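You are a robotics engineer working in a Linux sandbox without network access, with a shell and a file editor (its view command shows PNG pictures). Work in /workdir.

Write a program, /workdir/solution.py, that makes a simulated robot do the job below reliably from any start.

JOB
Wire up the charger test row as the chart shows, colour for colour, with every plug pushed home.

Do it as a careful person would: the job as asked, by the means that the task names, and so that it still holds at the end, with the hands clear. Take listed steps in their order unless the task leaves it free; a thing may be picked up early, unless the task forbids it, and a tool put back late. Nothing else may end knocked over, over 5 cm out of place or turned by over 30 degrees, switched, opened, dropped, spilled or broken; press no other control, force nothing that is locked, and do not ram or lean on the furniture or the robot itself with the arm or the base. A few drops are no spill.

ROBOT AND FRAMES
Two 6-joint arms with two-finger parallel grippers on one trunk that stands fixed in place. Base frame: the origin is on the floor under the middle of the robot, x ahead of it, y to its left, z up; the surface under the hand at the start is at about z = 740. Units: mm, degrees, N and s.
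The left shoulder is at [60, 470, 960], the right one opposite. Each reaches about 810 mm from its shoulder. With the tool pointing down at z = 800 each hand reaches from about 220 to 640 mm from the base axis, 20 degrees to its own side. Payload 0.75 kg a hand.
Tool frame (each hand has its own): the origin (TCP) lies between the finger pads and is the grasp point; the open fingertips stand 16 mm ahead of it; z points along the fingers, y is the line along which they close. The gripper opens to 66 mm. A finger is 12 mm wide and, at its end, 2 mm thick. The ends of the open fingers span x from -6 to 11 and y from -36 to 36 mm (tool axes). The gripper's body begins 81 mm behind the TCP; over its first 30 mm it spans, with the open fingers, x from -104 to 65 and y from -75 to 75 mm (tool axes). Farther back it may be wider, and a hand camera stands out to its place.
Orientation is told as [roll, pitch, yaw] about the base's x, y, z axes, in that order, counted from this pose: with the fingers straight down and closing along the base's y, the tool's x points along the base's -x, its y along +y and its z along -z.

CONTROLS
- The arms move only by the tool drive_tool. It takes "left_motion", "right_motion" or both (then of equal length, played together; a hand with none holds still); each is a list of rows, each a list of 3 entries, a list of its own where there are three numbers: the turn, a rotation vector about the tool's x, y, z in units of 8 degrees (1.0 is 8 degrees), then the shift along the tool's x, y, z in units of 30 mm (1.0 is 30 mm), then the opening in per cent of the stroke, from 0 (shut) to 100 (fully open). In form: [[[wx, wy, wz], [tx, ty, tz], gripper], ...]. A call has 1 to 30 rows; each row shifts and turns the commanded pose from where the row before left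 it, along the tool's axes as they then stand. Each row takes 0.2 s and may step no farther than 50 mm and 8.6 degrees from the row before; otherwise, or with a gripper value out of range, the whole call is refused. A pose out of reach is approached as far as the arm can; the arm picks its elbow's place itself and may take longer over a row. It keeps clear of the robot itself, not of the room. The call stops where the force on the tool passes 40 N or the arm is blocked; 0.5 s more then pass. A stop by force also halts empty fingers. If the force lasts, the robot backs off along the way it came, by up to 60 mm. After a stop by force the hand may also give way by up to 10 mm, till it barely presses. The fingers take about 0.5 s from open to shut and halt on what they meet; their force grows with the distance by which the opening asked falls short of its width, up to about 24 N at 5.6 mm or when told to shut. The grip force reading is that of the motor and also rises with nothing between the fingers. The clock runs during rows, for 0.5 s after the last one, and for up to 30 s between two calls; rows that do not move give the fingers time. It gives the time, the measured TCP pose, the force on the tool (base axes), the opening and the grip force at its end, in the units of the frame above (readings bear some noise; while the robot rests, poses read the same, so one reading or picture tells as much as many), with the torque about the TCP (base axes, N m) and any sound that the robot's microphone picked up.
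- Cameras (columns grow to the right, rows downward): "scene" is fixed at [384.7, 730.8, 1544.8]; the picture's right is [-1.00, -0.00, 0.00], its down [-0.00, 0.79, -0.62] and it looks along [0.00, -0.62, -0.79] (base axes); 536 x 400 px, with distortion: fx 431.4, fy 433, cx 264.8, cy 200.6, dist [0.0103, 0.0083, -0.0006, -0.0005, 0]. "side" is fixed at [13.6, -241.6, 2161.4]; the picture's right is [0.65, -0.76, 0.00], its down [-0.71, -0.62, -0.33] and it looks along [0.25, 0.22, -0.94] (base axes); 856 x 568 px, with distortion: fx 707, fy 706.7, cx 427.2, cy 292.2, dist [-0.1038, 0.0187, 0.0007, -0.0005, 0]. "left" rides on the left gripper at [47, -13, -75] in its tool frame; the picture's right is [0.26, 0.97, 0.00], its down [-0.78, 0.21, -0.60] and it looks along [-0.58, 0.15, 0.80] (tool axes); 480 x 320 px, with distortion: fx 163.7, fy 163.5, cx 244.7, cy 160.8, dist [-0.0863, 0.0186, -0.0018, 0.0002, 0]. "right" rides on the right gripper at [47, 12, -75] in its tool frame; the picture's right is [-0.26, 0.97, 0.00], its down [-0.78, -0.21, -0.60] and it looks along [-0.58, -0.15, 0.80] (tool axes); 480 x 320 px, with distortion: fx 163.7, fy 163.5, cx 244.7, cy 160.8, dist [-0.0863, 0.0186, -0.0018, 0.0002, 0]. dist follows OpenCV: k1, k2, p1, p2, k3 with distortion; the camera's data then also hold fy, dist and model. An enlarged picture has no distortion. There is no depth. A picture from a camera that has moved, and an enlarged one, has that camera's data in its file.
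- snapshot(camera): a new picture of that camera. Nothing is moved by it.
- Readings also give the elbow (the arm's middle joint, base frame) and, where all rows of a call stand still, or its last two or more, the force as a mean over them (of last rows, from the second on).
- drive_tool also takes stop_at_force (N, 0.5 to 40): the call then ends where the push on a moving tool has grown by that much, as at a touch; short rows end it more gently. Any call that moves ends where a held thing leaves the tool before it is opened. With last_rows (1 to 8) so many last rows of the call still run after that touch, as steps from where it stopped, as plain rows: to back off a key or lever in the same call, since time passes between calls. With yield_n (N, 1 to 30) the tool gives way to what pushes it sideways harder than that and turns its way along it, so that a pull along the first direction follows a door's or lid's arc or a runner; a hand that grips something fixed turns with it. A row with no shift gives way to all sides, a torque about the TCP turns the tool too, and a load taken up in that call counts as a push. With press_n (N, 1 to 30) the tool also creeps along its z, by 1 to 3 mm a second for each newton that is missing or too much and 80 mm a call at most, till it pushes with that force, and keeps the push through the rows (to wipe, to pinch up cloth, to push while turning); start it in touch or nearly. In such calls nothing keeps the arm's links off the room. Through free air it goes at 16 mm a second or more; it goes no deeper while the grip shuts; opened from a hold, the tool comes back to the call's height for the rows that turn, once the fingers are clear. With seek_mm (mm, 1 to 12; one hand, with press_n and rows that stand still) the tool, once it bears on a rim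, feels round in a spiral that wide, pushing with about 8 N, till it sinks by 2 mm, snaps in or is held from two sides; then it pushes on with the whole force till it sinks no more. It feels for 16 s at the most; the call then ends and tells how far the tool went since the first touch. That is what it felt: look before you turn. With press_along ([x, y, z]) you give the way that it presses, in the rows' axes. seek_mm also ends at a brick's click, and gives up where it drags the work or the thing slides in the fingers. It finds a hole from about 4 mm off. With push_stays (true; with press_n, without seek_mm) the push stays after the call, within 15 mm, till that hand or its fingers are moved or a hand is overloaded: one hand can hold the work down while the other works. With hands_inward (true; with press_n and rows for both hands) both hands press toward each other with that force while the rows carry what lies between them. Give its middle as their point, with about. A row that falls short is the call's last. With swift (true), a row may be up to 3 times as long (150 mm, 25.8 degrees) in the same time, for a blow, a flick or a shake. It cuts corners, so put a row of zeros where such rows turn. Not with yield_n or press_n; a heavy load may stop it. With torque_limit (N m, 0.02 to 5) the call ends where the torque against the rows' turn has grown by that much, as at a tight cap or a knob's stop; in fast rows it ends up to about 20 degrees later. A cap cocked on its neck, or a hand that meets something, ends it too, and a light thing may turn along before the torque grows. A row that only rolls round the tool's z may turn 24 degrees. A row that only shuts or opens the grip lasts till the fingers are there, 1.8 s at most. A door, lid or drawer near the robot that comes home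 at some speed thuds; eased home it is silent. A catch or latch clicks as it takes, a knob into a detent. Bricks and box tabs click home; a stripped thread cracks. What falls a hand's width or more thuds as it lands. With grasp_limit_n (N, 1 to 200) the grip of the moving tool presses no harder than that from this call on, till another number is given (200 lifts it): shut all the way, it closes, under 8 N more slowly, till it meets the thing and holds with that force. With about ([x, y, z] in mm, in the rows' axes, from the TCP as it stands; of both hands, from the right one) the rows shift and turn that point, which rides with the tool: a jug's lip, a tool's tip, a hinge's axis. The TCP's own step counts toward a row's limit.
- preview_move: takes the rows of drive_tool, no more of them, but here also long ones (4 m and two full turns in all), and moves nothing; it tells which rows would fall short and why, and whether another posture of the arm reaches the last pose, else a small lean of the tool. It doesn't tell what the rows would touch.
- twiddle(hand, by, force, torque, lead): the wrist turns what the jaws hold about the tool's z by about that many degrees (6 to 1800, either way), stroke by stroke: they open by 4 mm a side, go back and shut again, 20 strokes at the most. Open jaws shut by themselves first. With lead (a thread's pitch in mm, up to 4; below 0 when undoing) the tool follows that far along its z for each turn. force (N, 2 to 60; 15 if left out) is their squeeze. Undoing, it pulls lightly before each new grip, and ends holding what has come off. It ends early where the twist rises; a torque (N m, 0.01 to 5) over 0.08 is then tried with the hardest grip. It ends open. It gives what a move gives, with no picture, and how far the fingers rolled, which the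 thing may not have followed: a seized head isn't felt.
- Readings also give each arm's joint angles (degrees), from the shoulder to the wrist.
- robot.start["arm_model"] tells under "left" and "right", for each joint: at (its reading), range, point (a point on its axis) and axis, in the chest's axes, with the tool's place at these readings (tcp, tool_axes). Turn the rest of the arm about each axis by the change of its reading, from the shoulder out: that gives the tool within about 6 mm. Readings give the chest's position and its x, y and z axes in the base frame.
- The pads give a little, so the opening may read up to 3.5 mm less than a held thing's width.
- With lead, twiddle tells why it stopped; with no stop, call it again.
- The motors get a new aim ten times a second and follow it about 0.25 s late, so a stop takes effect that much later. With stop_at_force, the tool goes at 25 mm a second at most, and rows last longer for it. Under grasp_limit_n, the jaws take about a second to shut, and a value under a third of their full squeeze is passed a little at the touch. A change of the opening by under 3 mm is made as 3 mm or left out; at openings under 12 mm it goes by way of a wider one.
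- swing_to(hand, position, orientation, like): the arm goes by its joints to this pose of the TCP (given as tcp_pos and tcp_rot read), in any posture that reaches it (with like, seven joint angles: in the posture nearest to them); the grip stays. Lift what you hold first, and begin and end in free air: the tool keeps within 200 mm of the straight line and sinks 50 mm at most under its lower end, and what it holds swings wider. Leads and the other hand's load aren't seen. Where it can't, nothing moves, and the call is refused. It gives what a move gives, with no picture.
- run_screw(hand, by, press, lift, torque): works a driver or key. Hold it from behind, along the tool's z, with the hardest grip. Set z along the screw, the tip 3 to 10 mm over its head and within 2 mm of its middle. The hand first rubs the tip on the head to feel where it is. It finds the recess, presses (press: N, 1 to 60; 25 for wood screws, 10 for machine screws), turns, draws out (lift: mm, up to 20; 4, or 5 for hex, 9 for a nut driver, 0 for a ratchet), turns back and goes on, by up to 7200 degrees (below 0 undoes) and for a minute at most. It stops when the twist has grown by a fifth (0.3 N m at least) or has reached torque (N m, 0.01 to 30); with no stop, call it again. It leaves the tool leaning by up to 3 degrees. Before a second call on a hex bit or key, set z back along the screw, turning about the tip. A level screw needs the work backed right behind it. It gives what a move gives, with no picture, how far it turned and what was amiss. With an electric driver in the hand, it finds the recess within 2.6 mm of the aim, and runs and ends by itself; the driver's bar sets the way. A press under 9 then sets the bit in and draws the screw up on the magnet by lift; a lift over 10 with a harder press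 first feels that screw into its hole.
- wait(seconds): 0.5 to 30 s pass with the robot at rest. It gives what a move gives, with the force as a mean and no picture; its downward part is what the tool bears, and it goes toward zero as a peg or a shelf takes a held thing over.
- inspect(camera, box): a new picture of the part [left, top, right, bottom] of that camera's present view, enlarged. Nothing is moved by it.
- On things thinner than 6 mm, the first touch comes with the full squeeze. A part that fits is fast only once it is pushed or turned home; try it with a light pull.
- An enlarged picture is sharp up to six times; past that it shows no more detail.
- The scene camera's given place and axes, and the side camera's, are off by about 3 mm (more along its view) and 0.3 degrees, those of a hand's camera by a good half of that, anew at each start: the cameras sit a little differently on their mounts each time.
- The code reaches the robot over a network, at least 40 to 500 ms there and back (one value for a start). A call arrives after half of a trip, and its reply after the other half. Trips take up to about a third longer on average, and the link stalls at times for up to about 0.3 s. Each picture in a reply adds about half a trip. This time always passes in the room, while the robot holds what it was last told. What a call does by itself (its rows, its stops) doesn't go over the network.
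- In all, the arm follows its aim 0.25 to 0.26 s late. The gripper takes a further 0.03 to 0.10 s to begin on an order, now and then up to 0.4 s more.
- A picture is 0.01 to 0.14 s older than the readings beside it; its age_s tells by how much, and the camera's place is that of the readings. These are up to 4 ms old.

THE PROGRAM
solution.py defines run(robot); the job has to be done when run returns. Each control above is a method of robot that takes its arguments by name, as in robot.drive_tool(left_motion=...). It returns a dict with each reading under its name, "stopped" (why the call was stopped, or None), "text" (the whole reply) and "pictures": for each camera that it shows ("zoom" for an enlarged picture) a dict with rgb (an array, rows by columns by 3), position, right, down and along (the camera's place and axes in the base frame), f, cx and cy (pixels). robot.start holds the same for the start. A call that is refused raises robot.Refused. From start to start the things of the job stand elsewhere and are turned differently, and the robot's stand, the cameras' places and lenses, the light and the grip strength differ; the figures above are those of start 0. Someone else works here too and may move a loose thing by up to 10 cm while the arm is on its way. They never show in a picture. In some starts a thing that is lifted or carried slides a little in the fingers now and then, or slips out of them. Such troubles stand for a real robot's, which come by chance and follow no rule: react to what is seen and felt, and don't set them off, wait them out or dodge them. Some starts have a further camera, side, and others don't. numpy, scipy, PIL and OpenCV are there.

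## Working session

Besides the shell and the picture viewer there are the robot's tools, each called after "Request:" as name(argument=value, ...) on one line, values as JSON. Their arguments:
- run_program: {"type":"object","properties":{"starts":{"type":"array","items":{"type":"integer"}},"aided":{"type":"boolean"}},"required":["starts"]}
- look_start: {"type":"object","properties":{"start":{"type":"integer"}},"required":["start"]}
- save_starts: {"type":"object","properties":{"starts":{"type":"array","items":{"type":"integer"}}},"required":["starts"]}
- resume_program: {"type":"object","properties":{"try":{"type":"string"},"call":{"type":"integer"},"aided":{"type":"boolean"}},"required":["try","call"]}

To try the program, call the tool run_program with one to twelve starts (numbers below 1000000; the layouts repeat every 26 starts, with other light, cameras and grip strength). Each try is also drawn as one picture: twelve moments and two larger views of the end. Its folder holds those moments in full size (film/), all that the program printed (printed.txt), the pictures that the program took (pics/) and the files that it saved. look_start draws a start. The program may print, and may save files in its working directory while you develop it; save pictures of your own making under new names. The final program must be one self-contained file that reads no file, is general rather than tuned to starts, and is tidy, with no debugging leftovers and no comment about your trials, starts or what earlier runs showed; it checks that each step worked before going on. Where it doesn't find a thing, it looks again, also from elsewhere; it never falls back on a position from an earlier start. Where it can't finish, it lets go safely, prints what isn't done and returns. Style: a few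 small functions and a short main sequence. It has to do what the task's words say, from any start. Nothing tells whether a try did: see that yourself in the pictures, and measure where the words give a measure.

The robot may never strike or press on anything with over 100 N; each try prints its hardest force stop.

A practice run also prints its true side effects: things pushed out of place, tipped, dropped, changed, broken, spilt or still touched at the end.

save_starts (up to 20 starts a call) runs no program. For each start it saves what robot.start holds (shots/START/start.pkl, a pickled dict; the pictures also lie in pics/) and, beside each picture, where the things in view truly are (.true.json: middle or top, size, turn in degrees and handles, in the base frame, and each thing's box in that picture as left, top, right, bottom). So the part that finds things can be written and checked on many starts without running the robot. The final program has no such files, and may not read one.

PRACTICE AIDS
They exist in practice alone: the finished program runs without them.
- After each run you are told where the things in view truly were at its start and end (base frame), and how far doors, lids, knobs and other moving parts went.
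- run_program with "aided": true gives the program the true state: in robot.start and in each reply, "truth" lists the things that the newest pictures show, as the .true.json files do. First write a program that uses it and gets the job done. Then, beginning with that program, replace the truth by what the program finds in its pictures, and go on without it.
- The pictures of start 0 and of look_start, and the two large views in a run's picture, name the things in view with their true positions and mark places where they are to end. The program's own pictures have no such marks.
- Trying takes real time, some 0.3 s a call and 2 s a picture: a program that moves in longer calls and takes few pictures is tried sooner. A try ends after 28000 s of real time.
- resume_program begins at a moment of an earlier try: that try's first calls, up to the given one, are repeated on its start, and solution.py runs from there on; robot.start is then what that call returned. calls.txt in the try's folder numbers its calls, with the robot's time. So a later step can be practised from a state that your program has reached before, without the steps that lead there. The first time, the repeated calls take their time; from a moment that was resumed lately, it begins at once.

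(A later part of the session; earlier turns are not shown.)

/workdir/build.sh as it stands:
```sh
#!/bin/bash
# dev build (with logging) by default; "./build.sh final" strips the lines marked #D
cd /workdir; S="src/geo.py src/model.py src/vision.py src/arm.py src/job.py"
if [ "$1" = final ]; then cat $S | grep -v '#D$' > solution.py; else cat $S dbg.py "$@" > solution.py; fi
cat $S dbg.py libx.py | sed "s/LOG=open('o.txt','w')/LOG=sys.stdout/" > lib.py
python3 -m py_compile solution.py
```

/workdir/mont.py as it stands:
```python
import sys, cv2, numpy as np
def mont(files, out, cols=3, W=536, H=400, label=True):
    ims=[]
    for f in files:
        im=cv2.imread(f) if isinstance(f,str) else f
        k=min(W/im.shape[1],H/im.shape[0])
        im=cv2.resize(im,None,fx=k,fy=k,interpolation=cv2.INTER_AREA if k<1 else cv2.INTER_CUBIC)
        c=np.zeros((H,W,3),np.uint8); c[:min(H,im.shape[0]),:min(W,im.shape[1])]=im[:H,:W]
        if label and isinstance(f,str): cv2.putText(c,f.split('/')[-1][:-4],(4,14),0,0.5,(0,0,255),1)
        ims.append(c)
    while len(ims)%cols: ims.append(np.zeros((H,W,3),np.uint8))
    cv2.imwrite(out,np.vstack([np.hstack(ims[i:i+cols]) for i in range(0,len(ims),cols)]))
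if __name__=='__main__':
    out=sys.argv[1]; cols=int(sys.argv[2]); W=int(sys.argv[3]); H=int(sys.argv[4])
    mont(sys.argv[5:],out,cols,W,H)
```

View /workdir/m.png

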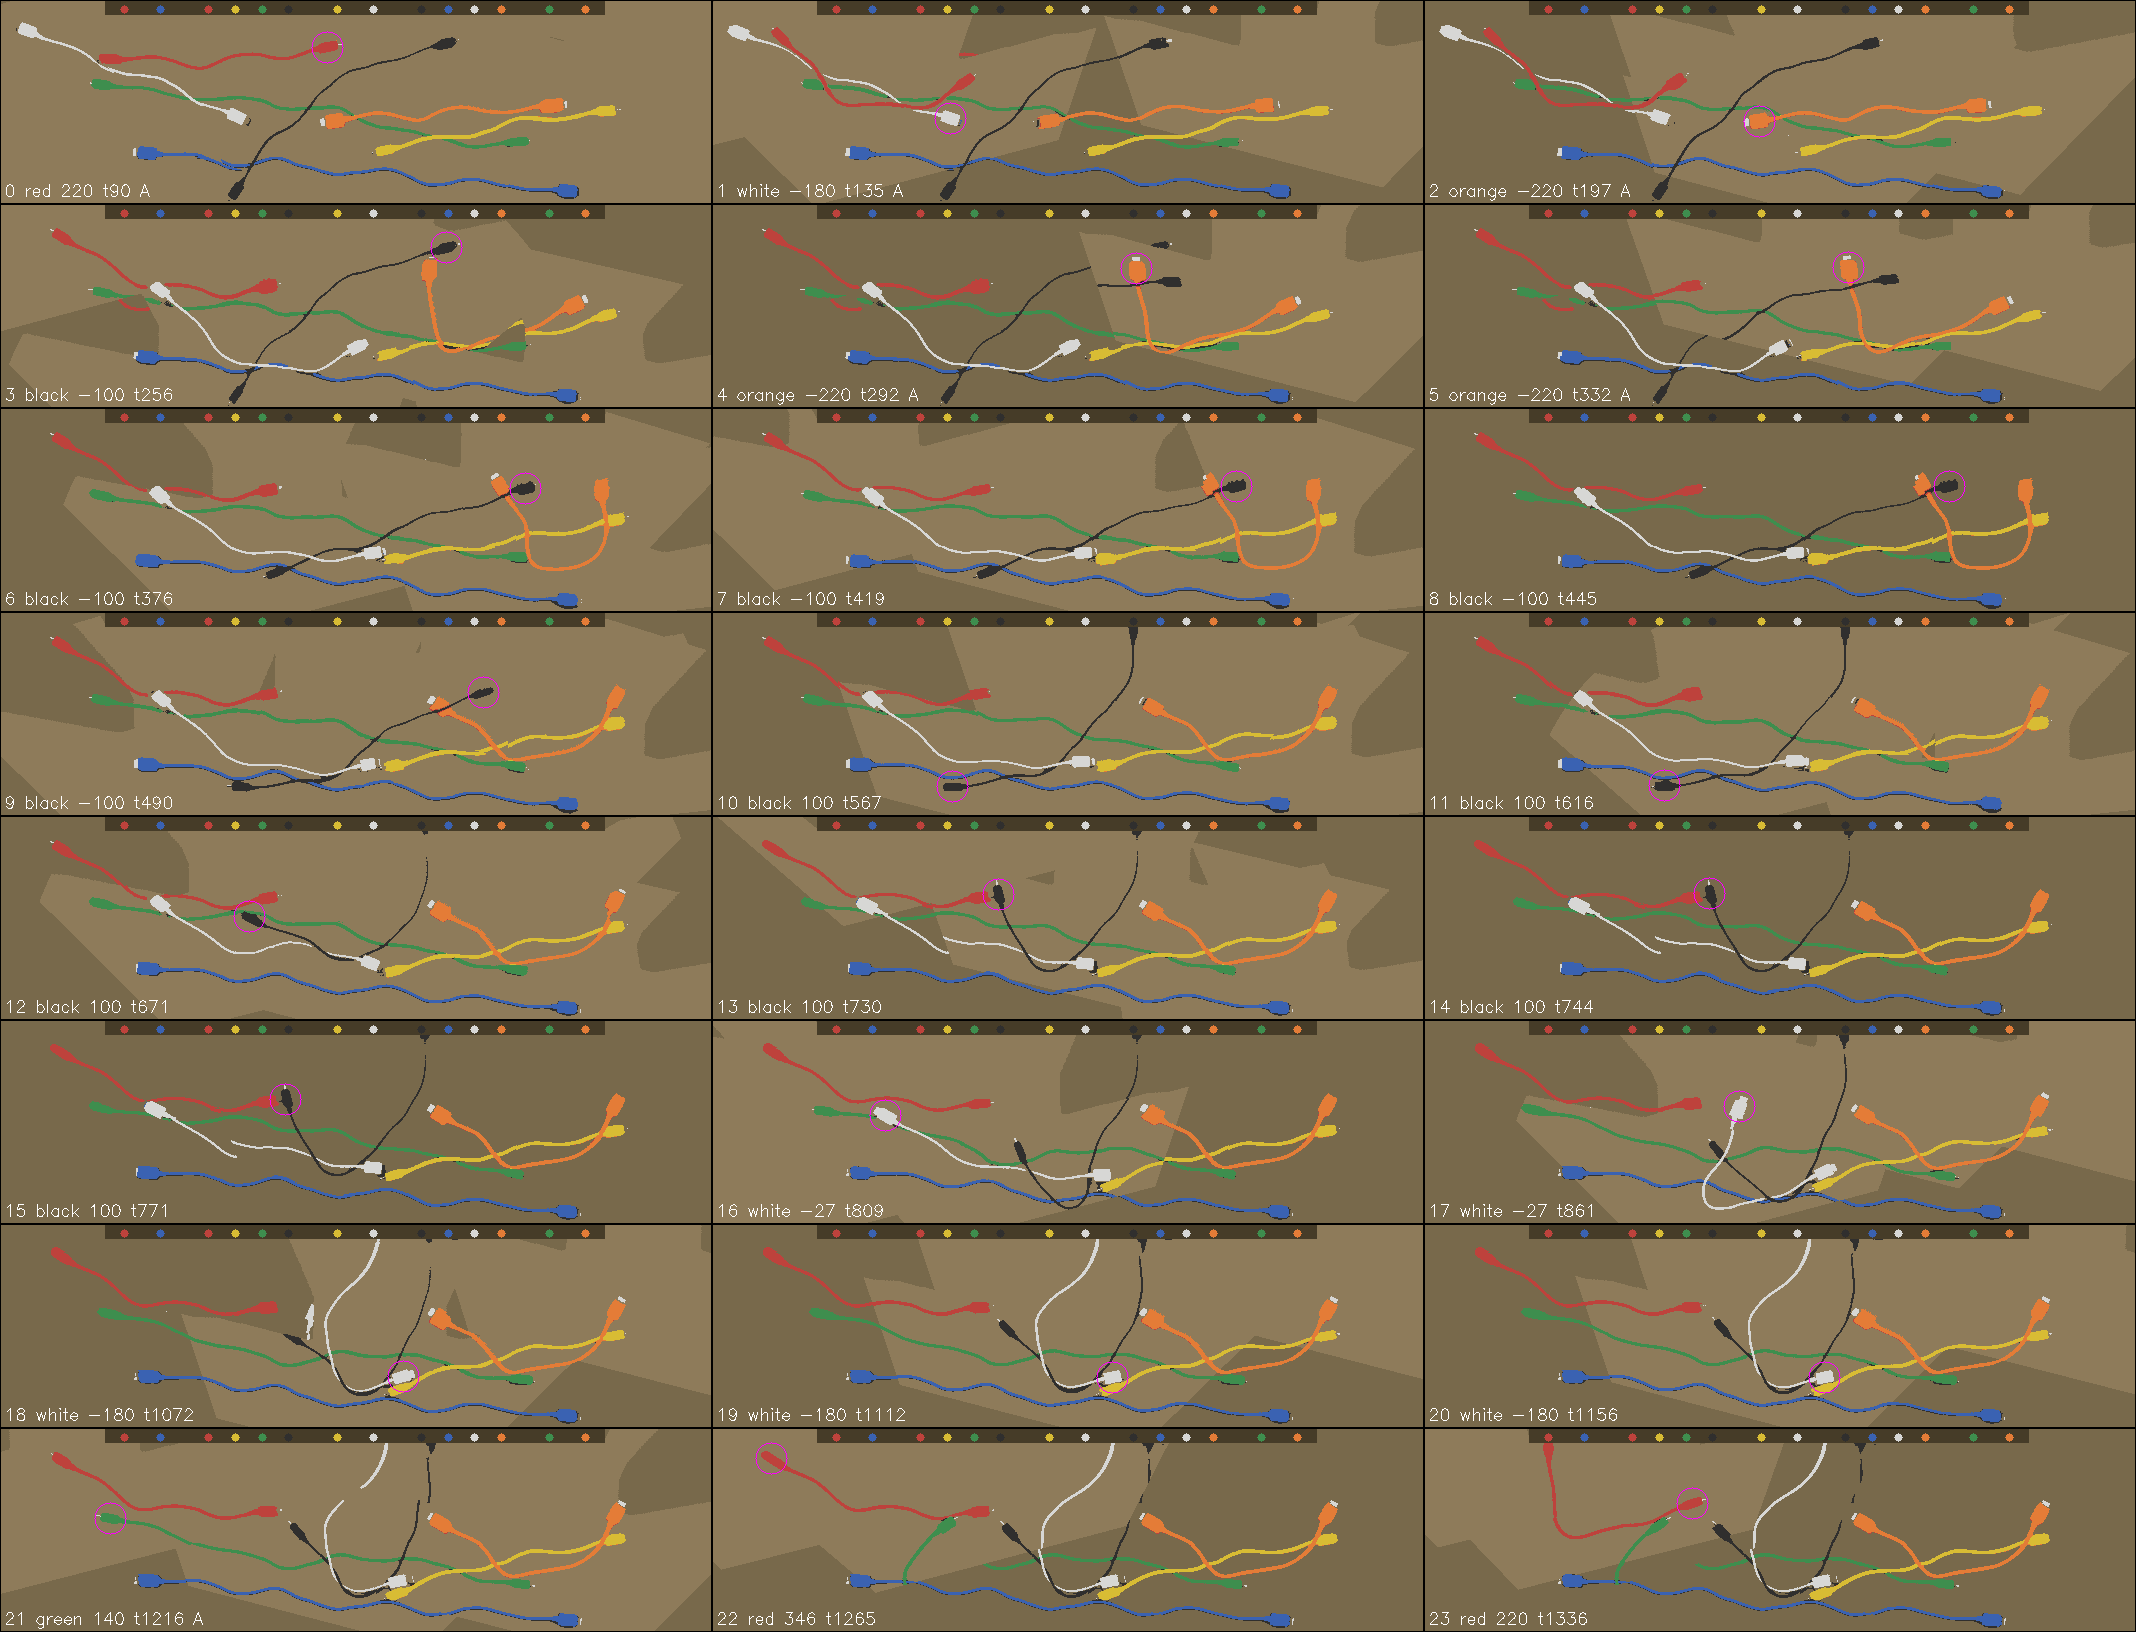

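```bash
cd /workdir && ls shots | tr '\n' ' '; python3 mont.py m.png 2 856 568 shots/4/pics/000_side.png shots/11/pics/000_side.png shots/12/pics/000_side.png shots/16/pics/000_side.png
```

```text
0 1 10 11 12 13 14 15 16 17 18 19 2 20 21 22 23 24 25 3 4 5 6 7 8 9 
```

View /workdir/m.png

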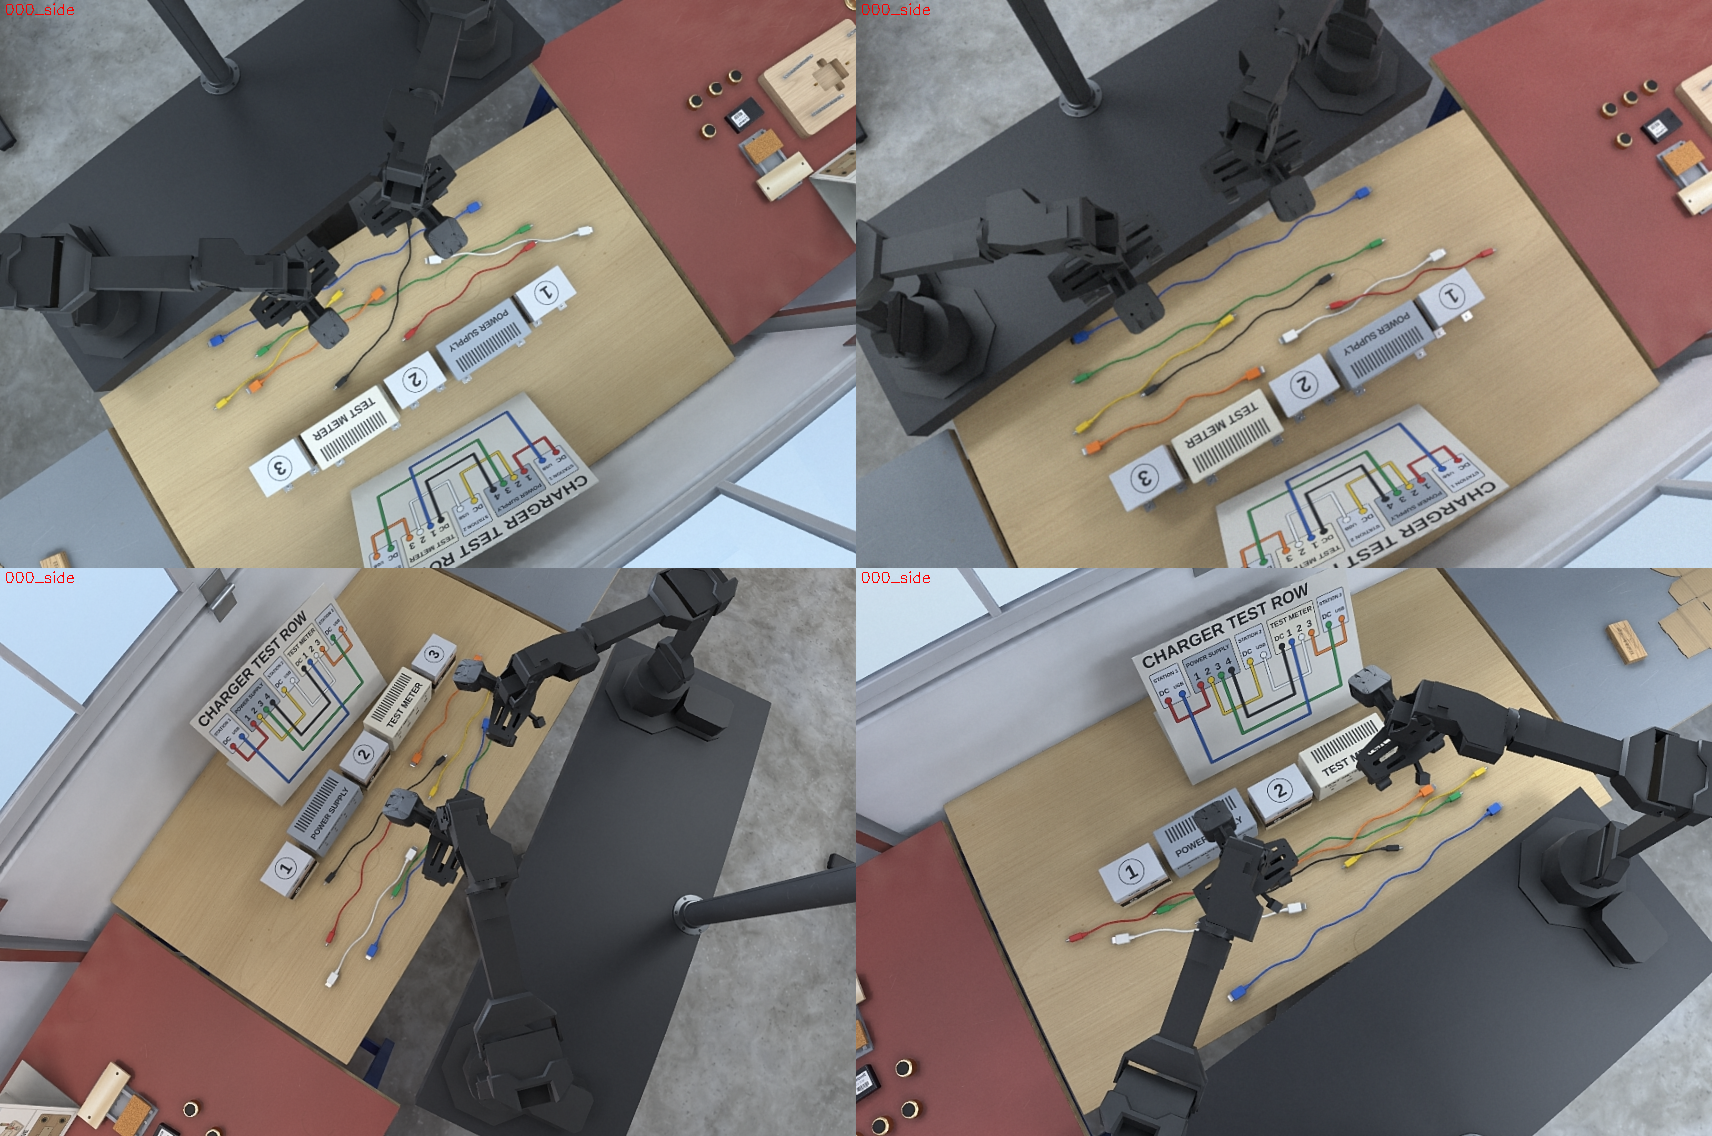

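```bash
cd /workdir && ./build.sh && wc -l src/*.py && sed -n 1,480p src/job.py
```

```text
  259 src/arm.py
  186 src/geo.py
  916 src/job.py
  181 src/model.py
  388 src/vision.py
 1930 total


# ---------------------------------------------------------------- planning

MOST_TRIES = 26                                         # for one socket
WEDGE = 6.0                                             # an opening that neither pinches nor gathers cords
PINCH = 16.0                                            # the opening with which the fingers come down around a cord
Job = namedtuple('Job', 'colour socket plug aside')     # aside: the plug is only to be laid out of the way
Way = namedtuple('Way', 'cost kind arm tilt held')      # held is the pose of what is taken in the tool's frame
NO_WAY = Way(np.inf, None, None, None, None)


def cheapest(ways):
    return min([NO_WAY, *ways], key=first)


def jaws(colour, held=np.eye(4)):
    """The opening with which the fingers come down around a plug's body, or its neck if it is to be held there."""
    return PINCH if apply(inverse(held), 12 * Z)[0] < NECK + 4 else 2 * half_size(colour)[1] + 11


@lru_cache(None)
def hold(tilt, roll=0, along=-1, depth=4.8, yaw=0):
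    """A plug's pose in the tool's frame: the hand leans back by tilt and aside by roll,
    and its fingertips reach depth below the plug's axis."""
    axes = euler(roll, 0, 0) @ euler(0, -tilt, yaw) @ FINGERS_DOWN
    lowest = (corners((-6.2, -12, 16.3), (6.2, 12, 16.3)) @ axes.T)[:, 2].min()
    return inverse(pose(along * X - axes[:, 2] * (lowest + depth) / axes[2, 2], axes))


def is_in_socket(plug):
    return plug[2, 3] > 22 and plug[0, 3] > -TIP - 3


def unrolled(plug):
    return rolled(plug, -roll_of(plug))


def twist(held, period=180):
    """How far the pads are rolled about a held plug's axis from lying flat on its sides."""
    return wrapped(np.degrees(np.arctan2(held[1, 2], held[1, 1])), period)


def tilt_of(held):
    return np.degrees(np.arctan2(held[2, 0], -held[0, 0]))


def upright(held, colour):
    """Of the poses in which a held plug looks the same, the one with its top toward the hand."""
    return min((rolled(held, roll) for roll in range(0, 360, period(colour))), key=lambda T: T[0, 0] * T[1, 1])


def misfit(held, colour, opening):
    """How far the opening of the fingers is from what they would read on a plug held like this."""
    return abs(3 + 2 * (half_size(colour) - 2) @ abs(held[1, :3]) - opening)


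def pinched(held, colour, opening):
    """The poses that a plug may have once the pads have shut on it, the likeliest first."""
    ahead = unit(held[:3, 0] * [1, 0, 1])
    held = pose(held[:3, 3] * [1, 0, 1], turn(np.cross(held[:3, 0], ahead)) @ held[:3, :3])
    flat = round(twist(held, 90))
    poses = [upright(rolled(held, roll), colour) for roll in {0, flat, flat + 90 * (colour in USB)}]
    return sorted(poses, key=lambda T: misfit(T, colour, opening))


class Cell:
    """The robot and what is known of its workplace."""

    def __init__(self, robot, row):
        self.calibration = Calibration(row)
        self.arms = [Arm(robot, side, self.calibration) for side in ('left', 'right')]
        self.bench = Bench(row)
        self.wired = set()
        self.hanging = []           # jobs for plugs that are in their sockets but not home
        self.tries = Counter()      # by socket, and failed pushes by socket and arm
        self.fumbles = Counter()    # failed picks in a row, by socket
        self.tugs, self.reseats = Counter(), Counter()
        self.visited = {colour: [] for colour in LEADS}         # where each lead has been taken from
        self.active = self.lead = None

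    @property
    def row(self):
        return self.arms[0].errors[0]

    @property
    def obstacles(self):
        return BOXES + [(socket - np.array([42, 9, 7]), socket + np.array([0, 9, 7])) for socket in self.wired]

    def heard(self, sound):
        return sum(arm.sounds.count(sound) for arm in self.arms)

    def open_sockets(self, colour):
        return [socket for socket in CHART[colour] if socket not in self.wired]

    def slack(self, colour, points):
        """How much of a lead is left over when it runs from its wired end to points."""
        for end in set(CHART[colour]) & self.wired:
            return lead_length(colour) - 45 - np.linalg.norm(points[..., :2] - (end - 45 * X)[:2], axis=-1)
        return np.full(points.shape[:-1], 1000.0)

    def room(self, T, opening):
        """The gap between the fixed things and the hand at a pose or on its way down to it."""
        points = apply(T, hand_points(opening))
        low = points[points[:, 2] < 100]
        near = low[low[:, 0] > -60]
        return min(apply(self.row, low)[:, 0].min(initial=np.inf) - STAND[1][0],
                   points[hand_points(opening)[:, 2] < -10, 2].min() - 4,
                   *(gap_to(near, *box) for box in self.obstacles))

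    def effort(self, arm, T, opening, margin=4.0):
        """The cost of bringing a hand down to a pose: infinite if it can't get there."""
        cost = arm.strain(T) + 0.3 * arm.strain(raised(T, 70))
        room = self.room(T, opening) if cost < np.inf else 0
        return cost + max(0, margin + 4 - room) / 6 if room > margin else np.inf

    def park(self, arm):
        side = 1 if arm.side == 'left' else -1
        arm.travel(arm.posture(inverse(self.row) @ pose([330, side * 440, BENCH_HEIGHT + 240], FINGERS_DOWN)))

    def use(self, arm):
        """Give one arm the room over the bench."""
        if self.active not in (None, arm):
            self.park(self.active)
        self.active = arm
        return arm

    def note(self, view):
        self.bench.paint(view, self.row, self.obstacles)


def best_roll(cell, arm, held, colour, socket):
    """Cost and roll of the easiest way to push a held plug into its socket."""
    opening, plumb = 2 * half_size(colour)[1] + 4, -twist(held)
    rolls = [0] if colour in USB else plumb + np.array([0, -12, 12, -24, 24])
    efforts = [cell.effort(arm, seated(socket, roll) @ inverse(held), opening, margin=0.5) for roll in rolls]
    return min((effort + abs(roll - plumb) / 30, roll) for effort, roll in zip(efforts, rolls))


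def insertions(cell, colour, socket):
    """The hands and holds with which a socket can be served, if not far worse than the best."""
    ways = []
    for arm, tilt in product(cell.arms, (20, 25, 30, 35, 39)):
        cost = best_roll(cell, arm, hold(tilt), colour, socket)[0] + 1.5 * cell.tries[socket, arm]
        ways.append(Way(cost + abs(tilt - 31) / 25, 'insert', arm, tilt, hold(tilt)))
    return [way for way in ways if way.cost < cheapest(ways).cost + 1.2]


def direct_way(cell, job, ways):
    """The easiest of these ways for a plug as it lies. A rolled one is taken high up, with the hand rolled too."""
    roll, options = roll_of(job.plug), []
    leans = {0, int(np.clip(roll / 2, -24, 24)) * (abs(roll) > 8)}
    shallow = abs(roll) > 8 or cell.bench.clutter(job.colour, job.plug) > 0.02
    for way, lean in product(ways, leans):
        held = hold(way.tilt, lean, depth=2.5 + abs(lean) / 5) if shallow else way.held
        T = unrolled(job.plug) @ inverse(held)
        effort = cell.effort(way.arm, T, jaws(job.colour))
        if effort < 2.5 and abs(roll - lean) < 27 and not way.arm.winds(T, seated(job.socket) @ inverse(way.held)):
            options.append(way._replace(cost=way.cost + 0.5 * effort + abs(roll - lean) / 20, held=held))
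    return cheapest(options)


def staging_way(cell, colour, plug):
    """The easiest grasp of any kind. Among other leads the fingertips stay above their cords."""
    along = min((-1, -7, 6), key=lambda along: cell.bench.clutter(colour, plug, along) + abs(along + 1) / 150)
    depth = 2.0 if cell.bench.clutter(colour, plug, along) > 0.02 else 4.8
    ways, best = [], (roll_of(plug) if abs(roll_of(plug)) < 52 else wrapped(roll_of(plug), 90)) / 2
    for arm, tilt, roll, yaw in product(cell.arms, (5, 20, 35), (0, -12, 12, -22, 22), (0, 180)):
        held = hold(tilt, roll, along, max(depth, min(5.5, abs(roll) / 4)), yaw)
        cost = cell.effort(arm, unrolled(plug) @ inverse(held), jaws(colour))
        ways.append(Way(cost + abs(roll - best) / 15 + yaw / 120 + abs(tilt - 20) / 60, 'stage', arm, tilt, held))
    return cheapest(ways)


def turning_way(cell, job):
    """The easiest grasp at the round neck of a plug on its side, with the hand rolled so that it can lay it flat."""
    ways, side = [], (-1) ** cell.tries[job.socket]
    for arm, tilt, roll, yaw in product(cell.arms, (0, 10, 20), (-32, -24, 24, 32), (0, 180)):
        held = hold(-tilt if yaw else tilt, roll, NECK, 3 + abs(roll) / 5 + tilt / 10, yaw)
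        left = abs(wrapped(roll_of(job.plug) - roll, 180))
        cost = cell.effort(arm, unrolled(job.plug) @ inverse(held), PINCH) if left < 80 else np.inf
        ways.append(Way(cost + left / 15 + abs(tilt - 10) / 30 + (roll * side < 0), 'turn', arm, tilt, held))
    return cheapest(way for way in ways if way.cost < 9)


def plan(cell, job):
    """How to take a plug: straight for its socket if that can be done, else to lay it somewhere better."""
    clear = cell.bench.clutter(job.colour, job.plug) < 0.04 + 0.025 * cell.tries[job.socket]
    way = NO_WAY
    if clear and not job.aside and cell.fumbles[job.socket] % 4 < 2:
        way = direct_way(cell, job, insertions(cell, job.colour, job.socket))
    if job.colour in USB and abs(roll_of(job.plug)) > 50 and cell.fumbles[job.socket] % 4 < 2:
        way = turning_way(cell, job)
    return way if way.kind else staging_way(cell, job.colour, job.plug)


def may_tug(cell, job):
    return not is_in_socket(job.plug) and cell.tugs[job.socket] < 2 + cell.tries[job.socket] // 4


def is_buried(cell, job):
    """Whether a plug lies under another lead, or has proved too hard to take where it is."""
    patience = 0 if cell.bench.neighbours(job.colour, job.plug) else 2
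    return cell.bench.cover(job.colour, job.plug) > 0.07 or cell.fumbles[job.socket] > patience


def tugging_way(cell, colour, point, known):
    """A way to pinch a lead's cord near a point, where no other lies, and the piece of cord that it is for.
    The piece must also lie on a known track: one that shows in the same place from two sides is not in the air."""
    bench, pieces = cell.bench, []
    shunned = [(end, 110) for end in set(CHART[colour]) & cell.wired] + [(T[:3, 3], 35) for T in bench.plugs(colour)]
    foreign, track = bench.foreign(colour), cv2.dilate(np.uint8(known), np.ones((3, 3)))
    for piece in bench.cord_pieces(colour):
        near, far = (bench.share(foreign, piece, *np.outer(size, np.linspace(-1, 1, 19))) for size in ((9, 11), (22, 18)))
        if near < 0.02 and all(distance(piece[:3, 3], place) > radius for place, radius in shunned):
            strayed = 1 - bench.share(track, piece, np.linspace(-10, 10, 11), [0])
            tried = sum(distance(piece[:3, 3], place) < 25 for place in cell.visited[colour])
            pieces.append((distance(piece[:3, 3], point) / 40 + 8 * far + 3 * strayed + 1.5 * tried, piece))
    best = NO_WAY, None
    for cost, piece in sorted(pieces, key=first):
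        if cost > best[0].cost:
            break
        for arm, tilt, roll, yaw in product(cell.arms, (2, 12), (0, -14, 14), (0, 180)):
            held = hold(tilt, roll, 0, CORD, yaw)
            total = cost + cell.effort(arm, piece @ inverse(held), PINCH) + abs(roll) / 10 + tilt / 30
            if total < best[0].cost:
                best = Way(total, 'tug', arm, tilt, held), piece
    return best


def trailed(start, goals, end):
    """Where a plug comes to lie (x, y, yaw) when its cord is drawn straight from a start to each of these goals."""
    trail, ends = distance(start[:2], end[:2]), np.tile(end[:2], (len(goals), 1))
    for pinch in np.linspace(start[:2], goals[:, :2], 12):
        ahead = unit(ends - pinch)
        ends = pinch + ahead * np.minimum(trail, np.linalg.norm(ends - pinch, axis=1, keepdims=True))
    return np.c_[ends, np.degrees(np.arctan2(ahead[:, 1], ahead[:, 0]))]


def tug_shift(cell, job, way, piece, end):
    """The level shift of a pinched piece of cord that best draws the lead's end to an open place."""
    start, colour = piece[:3, 3], job.colour
    shifts = np.array([size * euler(0, 0, angle) @ X for size, angle in product(range(40, 161, 20), range(0, 360, 15))])
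    goals = start + shifts
    places = trailed(start, goals, end)
    drawn = np.linalg.norm(places[:, :2] - end[:2], axis=1)
    swing = wrapped(places[:, 2] - np.degrees(np.arctan2(*(end - start)[1::-1])))
    path = np.linspace(np.r_[start[:2], 0], np.c_[goals[:, :2], places[:, 2]], 10)
    crossed = np.mean([crowding(cell, colour, step) for step in path], axis=0)
    costs = (25 * crowding(cell, colour, places) + (8 * crossed + 0.3) * np.linalg.norm(shifts, axis=1) / 60
             + np.maximum(0, 45 - drawn) / 8 + np.maximum(0, abs(places[:, 0] + 160) - 50) / 20 + (swing / 70) ** 2
             + abs(places[:, 1] - job.socket[1]) / 400 + 2 * sum(traps(lead, job.socket, places) for lead in LEADS))
    allowed = (abs(goals[:, 0] + 170) < 100) & (cell.slack(colour, goals) > distance(start, end) + 20)
    best = np.inf, np.zeros(3)
    for cost, shift in sorted(zip(costs[allowed], shifts[allowed]), key=first):
        if cost < best[0]:
            effort = cell.effort(way.arm, pose(shift + 10 * Z) @ piece @ inverse(way.held), PINCH)
            best = min(best, (cost + effort / 2, shift), key=first)
    return best[1]


def traps(lead, socket, points, sag=165):
    """Whether plugs at these points would hook their cords round a wired lead on their way to a socket.
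    sag is how far that lead's loop is taken to reach out from the row."""
    ends = np.array(CHART[lead])[:, 1] - socket[1]
    nearer = ends[abs(ends).argmin()]
    beyond = (points[..., 1] - socket[1]) * nearer > 0.9 * nearer ** 2
    return beyond & (points[..., 0] > -sag) & (ends.prod() > 0) & (abs(nearer) > 60)


def crowding(cell, colour, places):
    """How much of the room that a plug and the fingers need at these places is taken by other leads."""
    return cell.bench.shares(cell.bench.foreign(colour), places, np.linspace(-24, 28, 14), np.linspace(-30, 30, 16))


def staging_spots(cell, job):
    """Costs and poses of places within the lead's reach where a plug might be laid, the cheapest first.
    A cord keeps a sharp bend, so the plug should point away from where its cord comes from."""
    colour, socket, plug, _ = job
    places = np.array(list(product(range(-240, -90, 20), range(-440, 441, 20), range(-90, 91, 30))), float)
    places = places[cell.slack(colour, places) > 60]
    shift, trail = (places[:, :2] - apply(plug, -back * X)[:2] for back in (0, 120))
    shift, swing = np.linalg.norm(shift, axis=1), wrapped(places[:, 2] - heading(plug))
    bend = swing - wrapped(np.degrees(np.arctan2(trail[:, 1], trail[:, 0])) - heading(plug))
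    tried = sum(np.exp(-(np.linalg.norm(places[:, :2] - place[:2], axis=1) / 40) ** 2) for place in cell.visited[colour])
    costs = (25 * crowding(cell, colour, places) + shift / 200 + (bend / 90) ** 2 + 2 * ((shift < 35) & (abs(swing) < 25))
             + np.linalg.norm(places[:, :2] - socket[:2], axis=1) / 300 + abs(places[:, 2]) / 200 + 0.4 * tried
             + 4 * sum(traps(lead, socket, places, np.inf) for lead in LEADS))
    return [(costs[i], lying(*places[i])) for i in np.argsort(costs)[:1500]]


def release_pose(spot, held, colour, lean):
    """The tool's pose that lays a held plug on a spot with the hand rolled by lean."""
    T = rolled(spot, lean - twist(held)) @ inverse(held)
    points = hand_points(jaws(colour, held))
    heights = apply(T, points)[:, 2] - 8 * (points[:, 2] < -10)
    return raised(T, 2.5 - min(heights.min(), underside(T @ held, colour) + 1))


def staging_pose(cell, job, arm, held):
    """The tool's pose that lays a held plug flat where it can go straight to its socket, or the next best thing."""
    colour, lean, ways = job.colour, twist(held), insertions(cell, job.colour, job.socket)
    start = release_pose(lying(*job.plug[:2, 3], heading(job.plug)), held, colour, 0)

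    def unhandy(spot):
        jobs = (job._replace(plug=spot @ pose(axes=euler(0, 0, off))) for off in (0, -20, 20))
        return sum(direct_way(cell, turned, ways).cost >= cheapest(ways).cost + 1.2 for turned in jobs)

    least, best = np.inf, start
    for cost, spot in staging_spots(cell, job):
        for most, extra in ((45, 0), (20, min(abs(lean) - 20, 25) / 10))[:1 + (abs(lean) > 20)]:
            if cost + extra < least:
                T = release_pose(spot, held, colour, np.clip(lean, -most, most))
                if cell.effort(arm, T, jaws(colour, held), margin=6) < 2 and not arm.winds(start, T):
                    least, best = min((least, best), (cost + extra + 0.9 * unhandy(spot), T), key=first)
    return best


def loose_ends(cell, colour):
    """A job for each loose plug of a lead on the map, else one without a plug for each open socket."""
    sockets = cell.open_sockets(colour)
    plugs = cell.bench.plugs(colour)[:len(sockets)] if sockets else []
    middle = np.mean([plug[1, 3] for plug in plugs]) if len(plugs) > 1 else None
    lefts = [plug[1, 0] > 0 if middle is None else plug[1, 3] > middle for plug in plugs]
    jobs = [Job(colour, sockets[0 if is_left else -1], plug, False) for plug, is_left in zip(plugs, lefts)]
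    jobs = jobs or [Job(colour, socket, None, False) for socket in sockets]
    return [job for job in jobs if cell.tries[job.socket] < MOST_TRIES]


def pull(job):
    """How far a plug's way to its socket draws its lead along. Below 0 it folds the cord back."""
    return (job.socket[1] - job.plug[1, 3]) * (1 if job.socket == CHART[job.colour][0] else -1)


def next_job(cell):
    """What to go on with. A begun lead is finished first, else the one nearest to the row goes next.
    No plug is to be shut in under another's socket or trapped in another's loop."""
    jobs = [job for colour in LEADS for job in loose_ends(cell, colour)]
    found = [job for job in jobs if job.plug is not None]

    def victims(job):
        return [other for other in found if cell.tries[other.socket] < 3
                and len(cell.open_sockets(job.colour)) == 2 and traps(job.colour, other.socket, other.plug[:3, 3])]

    def cost(job):
        colour, socket, plug, _ = job
        shuts_in = any(other.colour != colour and other.plug[0, 3] > -70 and abs(other.plug[1, 3] - socket[1]) < 90
                       for other in found)
        total = (2 * len(cell.open_sockets(colour)) - 3 * (colour == cell.lead) + 1.5 * max(0, cell.tries[socket] - 3)
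                 + 5 * shuts_in + 2 * bool(victims(job)))
        if plug is None:
            return total + 2
        trapped = any(traps(lead, socket, plug[:3, 3]) for lead in LEADS if not cell.open_sockets(lead))
        by_stand = (cell.row @ plug)[0, 3] < STAND[1][0] + 40
        return total + 10 * cell.bench.clutter(colour, plug) - plug[0, 3] / 60 + 1.5 * by_stand + 3 * trapped

    if not jobs:
        return None
    job = min(jobs, key=cost)
    if job.plug is not None:
        job = min((end for end in found if end.colour == job.colour), key=lambda end: cost(end) - max(0, pull(end)) / 60)
    cell.lead = job.colour
    for victim in sorted(victims(job), key=cost):
        pulling = [end for end in found if end.colour == victim.colour and pull(end) > 80 and cell.tries[end.socket] < 2]
        return (pulling + [victim])[0]._replace(aside=True)
    return job


# ---------------------------------------------------------------- looking

def locate_row(robot):
    """The row's pose in the base frame, from the camera that shows it best. The hands move aside if they hide it."""
    found, aside = [], [[0, 0, 0], [0, 1, 0], 100]
    for _ in range(3):
        for camera in ('scene', 'side', 'left', 'right'):
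            if camera in robot.start['pictures']:
                box = [0, 0, *robot.start['pictures'][camera]['rgb'].shape[1::-1]]
                found.append(find_row(View(robot.inspect(camera=camera, box=box)['pictures']['zoom'])))
                log('row', camera, found[-1][0], pp(found[-1][1]))  #D
                if found[-1][0] > 1.0:
                    return found[-1][1]
        robot.drive_tool(left_motion=[aside] * 4, right_motion=[[aside[0], [0, -1, 0], 100]] * 4)
    return max(found, key=first)[1]


def calibrate(cell):
    """Show each hand's camera the row from several sides."""
    for arm in cell.arms:
        cell.park(arm)
    for arm, side in zip(cell.arms, (1, -1)):
        sound = 0
        for x, y, tilt, yaw in ((-110, 280, 5, 0), (-110, 170, 30, -20), (-120, 330, 25, -60), (-130, 220, 20, 50),
                                (-150, 250, 15, 20), (-140, 360, 10, -30), (-160, 140, 25, 0)):
            q = arm.solve(pose([x, side * y, 125], euler(0, -tilt, side * yaw) @ FINGERS_DOWN))
            if sound < 4 and q is not None:
                cell.use(arm).travel(q)
                view = arm.look(balance=True)
                fit = cell.calibration.update(arm, view, span=(7, 3, 2, 2)[sound])
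                sound += fit is not None
                log('cal', arm.side, fit and (fit.found, round(fit.share, 2)), arm.errors[1], pp(cell.row))  #D


def overlook(cell, point, zoom, height=290):
    """Look at a point from above, with the hand that gets there more easily, and note what lies there."""
    views = []
    for arm, tilt, aside in product(cell.arms, (5, -10, 20, -25), (0, 0.3, -0.2)):
        sight = np.array([-np.tan(np.radians(tilt + 7)), aside if arm.side == 'left' else -aside, 1])
        camera, axes = point + height * sight, euler(0, -tilt, 0) @ FINGERS_DOWN
        T = pose(camera - axes @ arm.camera[:3, 3], axes)
        blocked = hidden(point[None] - 12 * X, unit(sight)[None], cell.row, BOXES)[0] or camera[0] > -10
        cost = arm.strain(T) + 5 * blocked + 3 * abs(aside) + abs(tilt - 5) / 30 + 0.5 * (arm is not cell.active)
        views.append((cost, arm, T))
    _, arm, T = min(views, key=first)
    cell.bench.stale[cell.bench.within(point, 30)] = False
    cell.use(arm).grip = 66.0
    arm.travel(arm.posture(T))
    view = arm.look(point, zoom, balance=True)
    cell.calibration.update(arm, view)
    cell.note(view)
    rec_view(arm, view, ('survey', point)); log('  look', point, arm.side); show(view, 'survey', row=True)  #D
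    return view


def survey(cell, colour=None):
    """Look over the bench: all of it, or until a plug of this colour turns up."""
    while not (colour and cell.bench.plugs(colour)):
        point = cell.bench.stalest(colour)
        if point is None:
            break
        attempt(cell, overlook, point, 1.7)


def fresh_job(cell):
    """The next job, chosen on a map that is up to date all along its lead."""
    if cell.hanging:
        return cell.hanging.pop()
    while True:
        job = next_job(cell)
        point = job and cell.bench.stalest(job.colour, reach=12)
        if point is None:
            return job
        attempt(cell, overlook, point, 1.7)


def sight_plug(view, colour, guesses, reach, least=10):
    """A loose plug's pose as its outline in a view gives it, or None if the fit has not the least merit asked."""
    guesses = [(inverse(view.pose) @ plug, handicap) for plug, handicap in guesses]
    fit = fit_plug(view, colour, guesses, spread([reach, reach, 2], np.array([2.2, 1.8, 2.2]) * reach), reach)
    seen = view.pose @ fit.pose
    log('  sight', colour, pp(seen), fit.found, round(fit.share, 2), 'merit', round(fit.merit, 1), 'under', round(underside(seen, colour), 1))  #D
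    show(view, 'sight_' + colour, plug=(colour, fit.pose))  #D
    if fit.merit < least or fit.share < 0.45 + least / 100:
        return None
    sight = view.pose[:3, 3] - seen[:3, 3]
    seen = pose(sight / sight[2] * max(0, -underside(seen, colour))) @ seen
    return rolled(unrolled(seen), wrapped(roll_of(seen), period(colour)))


def look_closely(cell, way, target):
    """A picture of a place from where the hand will come down on it."""
    arm = cell.use(way.arm)
    arm.grip = WEDGE
    arm.travel(arm.shifted(arm.posture(target @ inverse(way.held)), 75 * Z))
    view = arm.look(target[:3, 3], 2.2, balance=True)
    cell.note(view)
    rec_view(arm, view, ('close', target))  #D
    return view


def examine(cell, job):
    """Look again at a plug that is on the map. Gives its pose, taken as level, or None if there is none."""
    colour, plug, way = job.colour, job.plug, plan(cell, job)
    view = look_closely(cell, way, plug) if way.kind else overlook(cell, plug[:3, 3], 3.0)
    eye = view.pose[:3, 3]
    near = [other for other in cell.bench.plugs(colour) if distance(other[:3, 3], plug[:3, 3]) < 25]
    plug = near[0] if near else plug
    reverse = [(T @ pose(axes=euler(0, 0, 180)), handicap + 1) for T, handicap in resting_poses(plug, colour, eye)]
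    seen = sight_plug(view, colour, [*resting_poses(plug, colour, eye), *reverse[::5]], 4)
    if seen is None:
        cell.bench.mistaken += [(colour, other[:3, 3]) for other in near[:1]]
```

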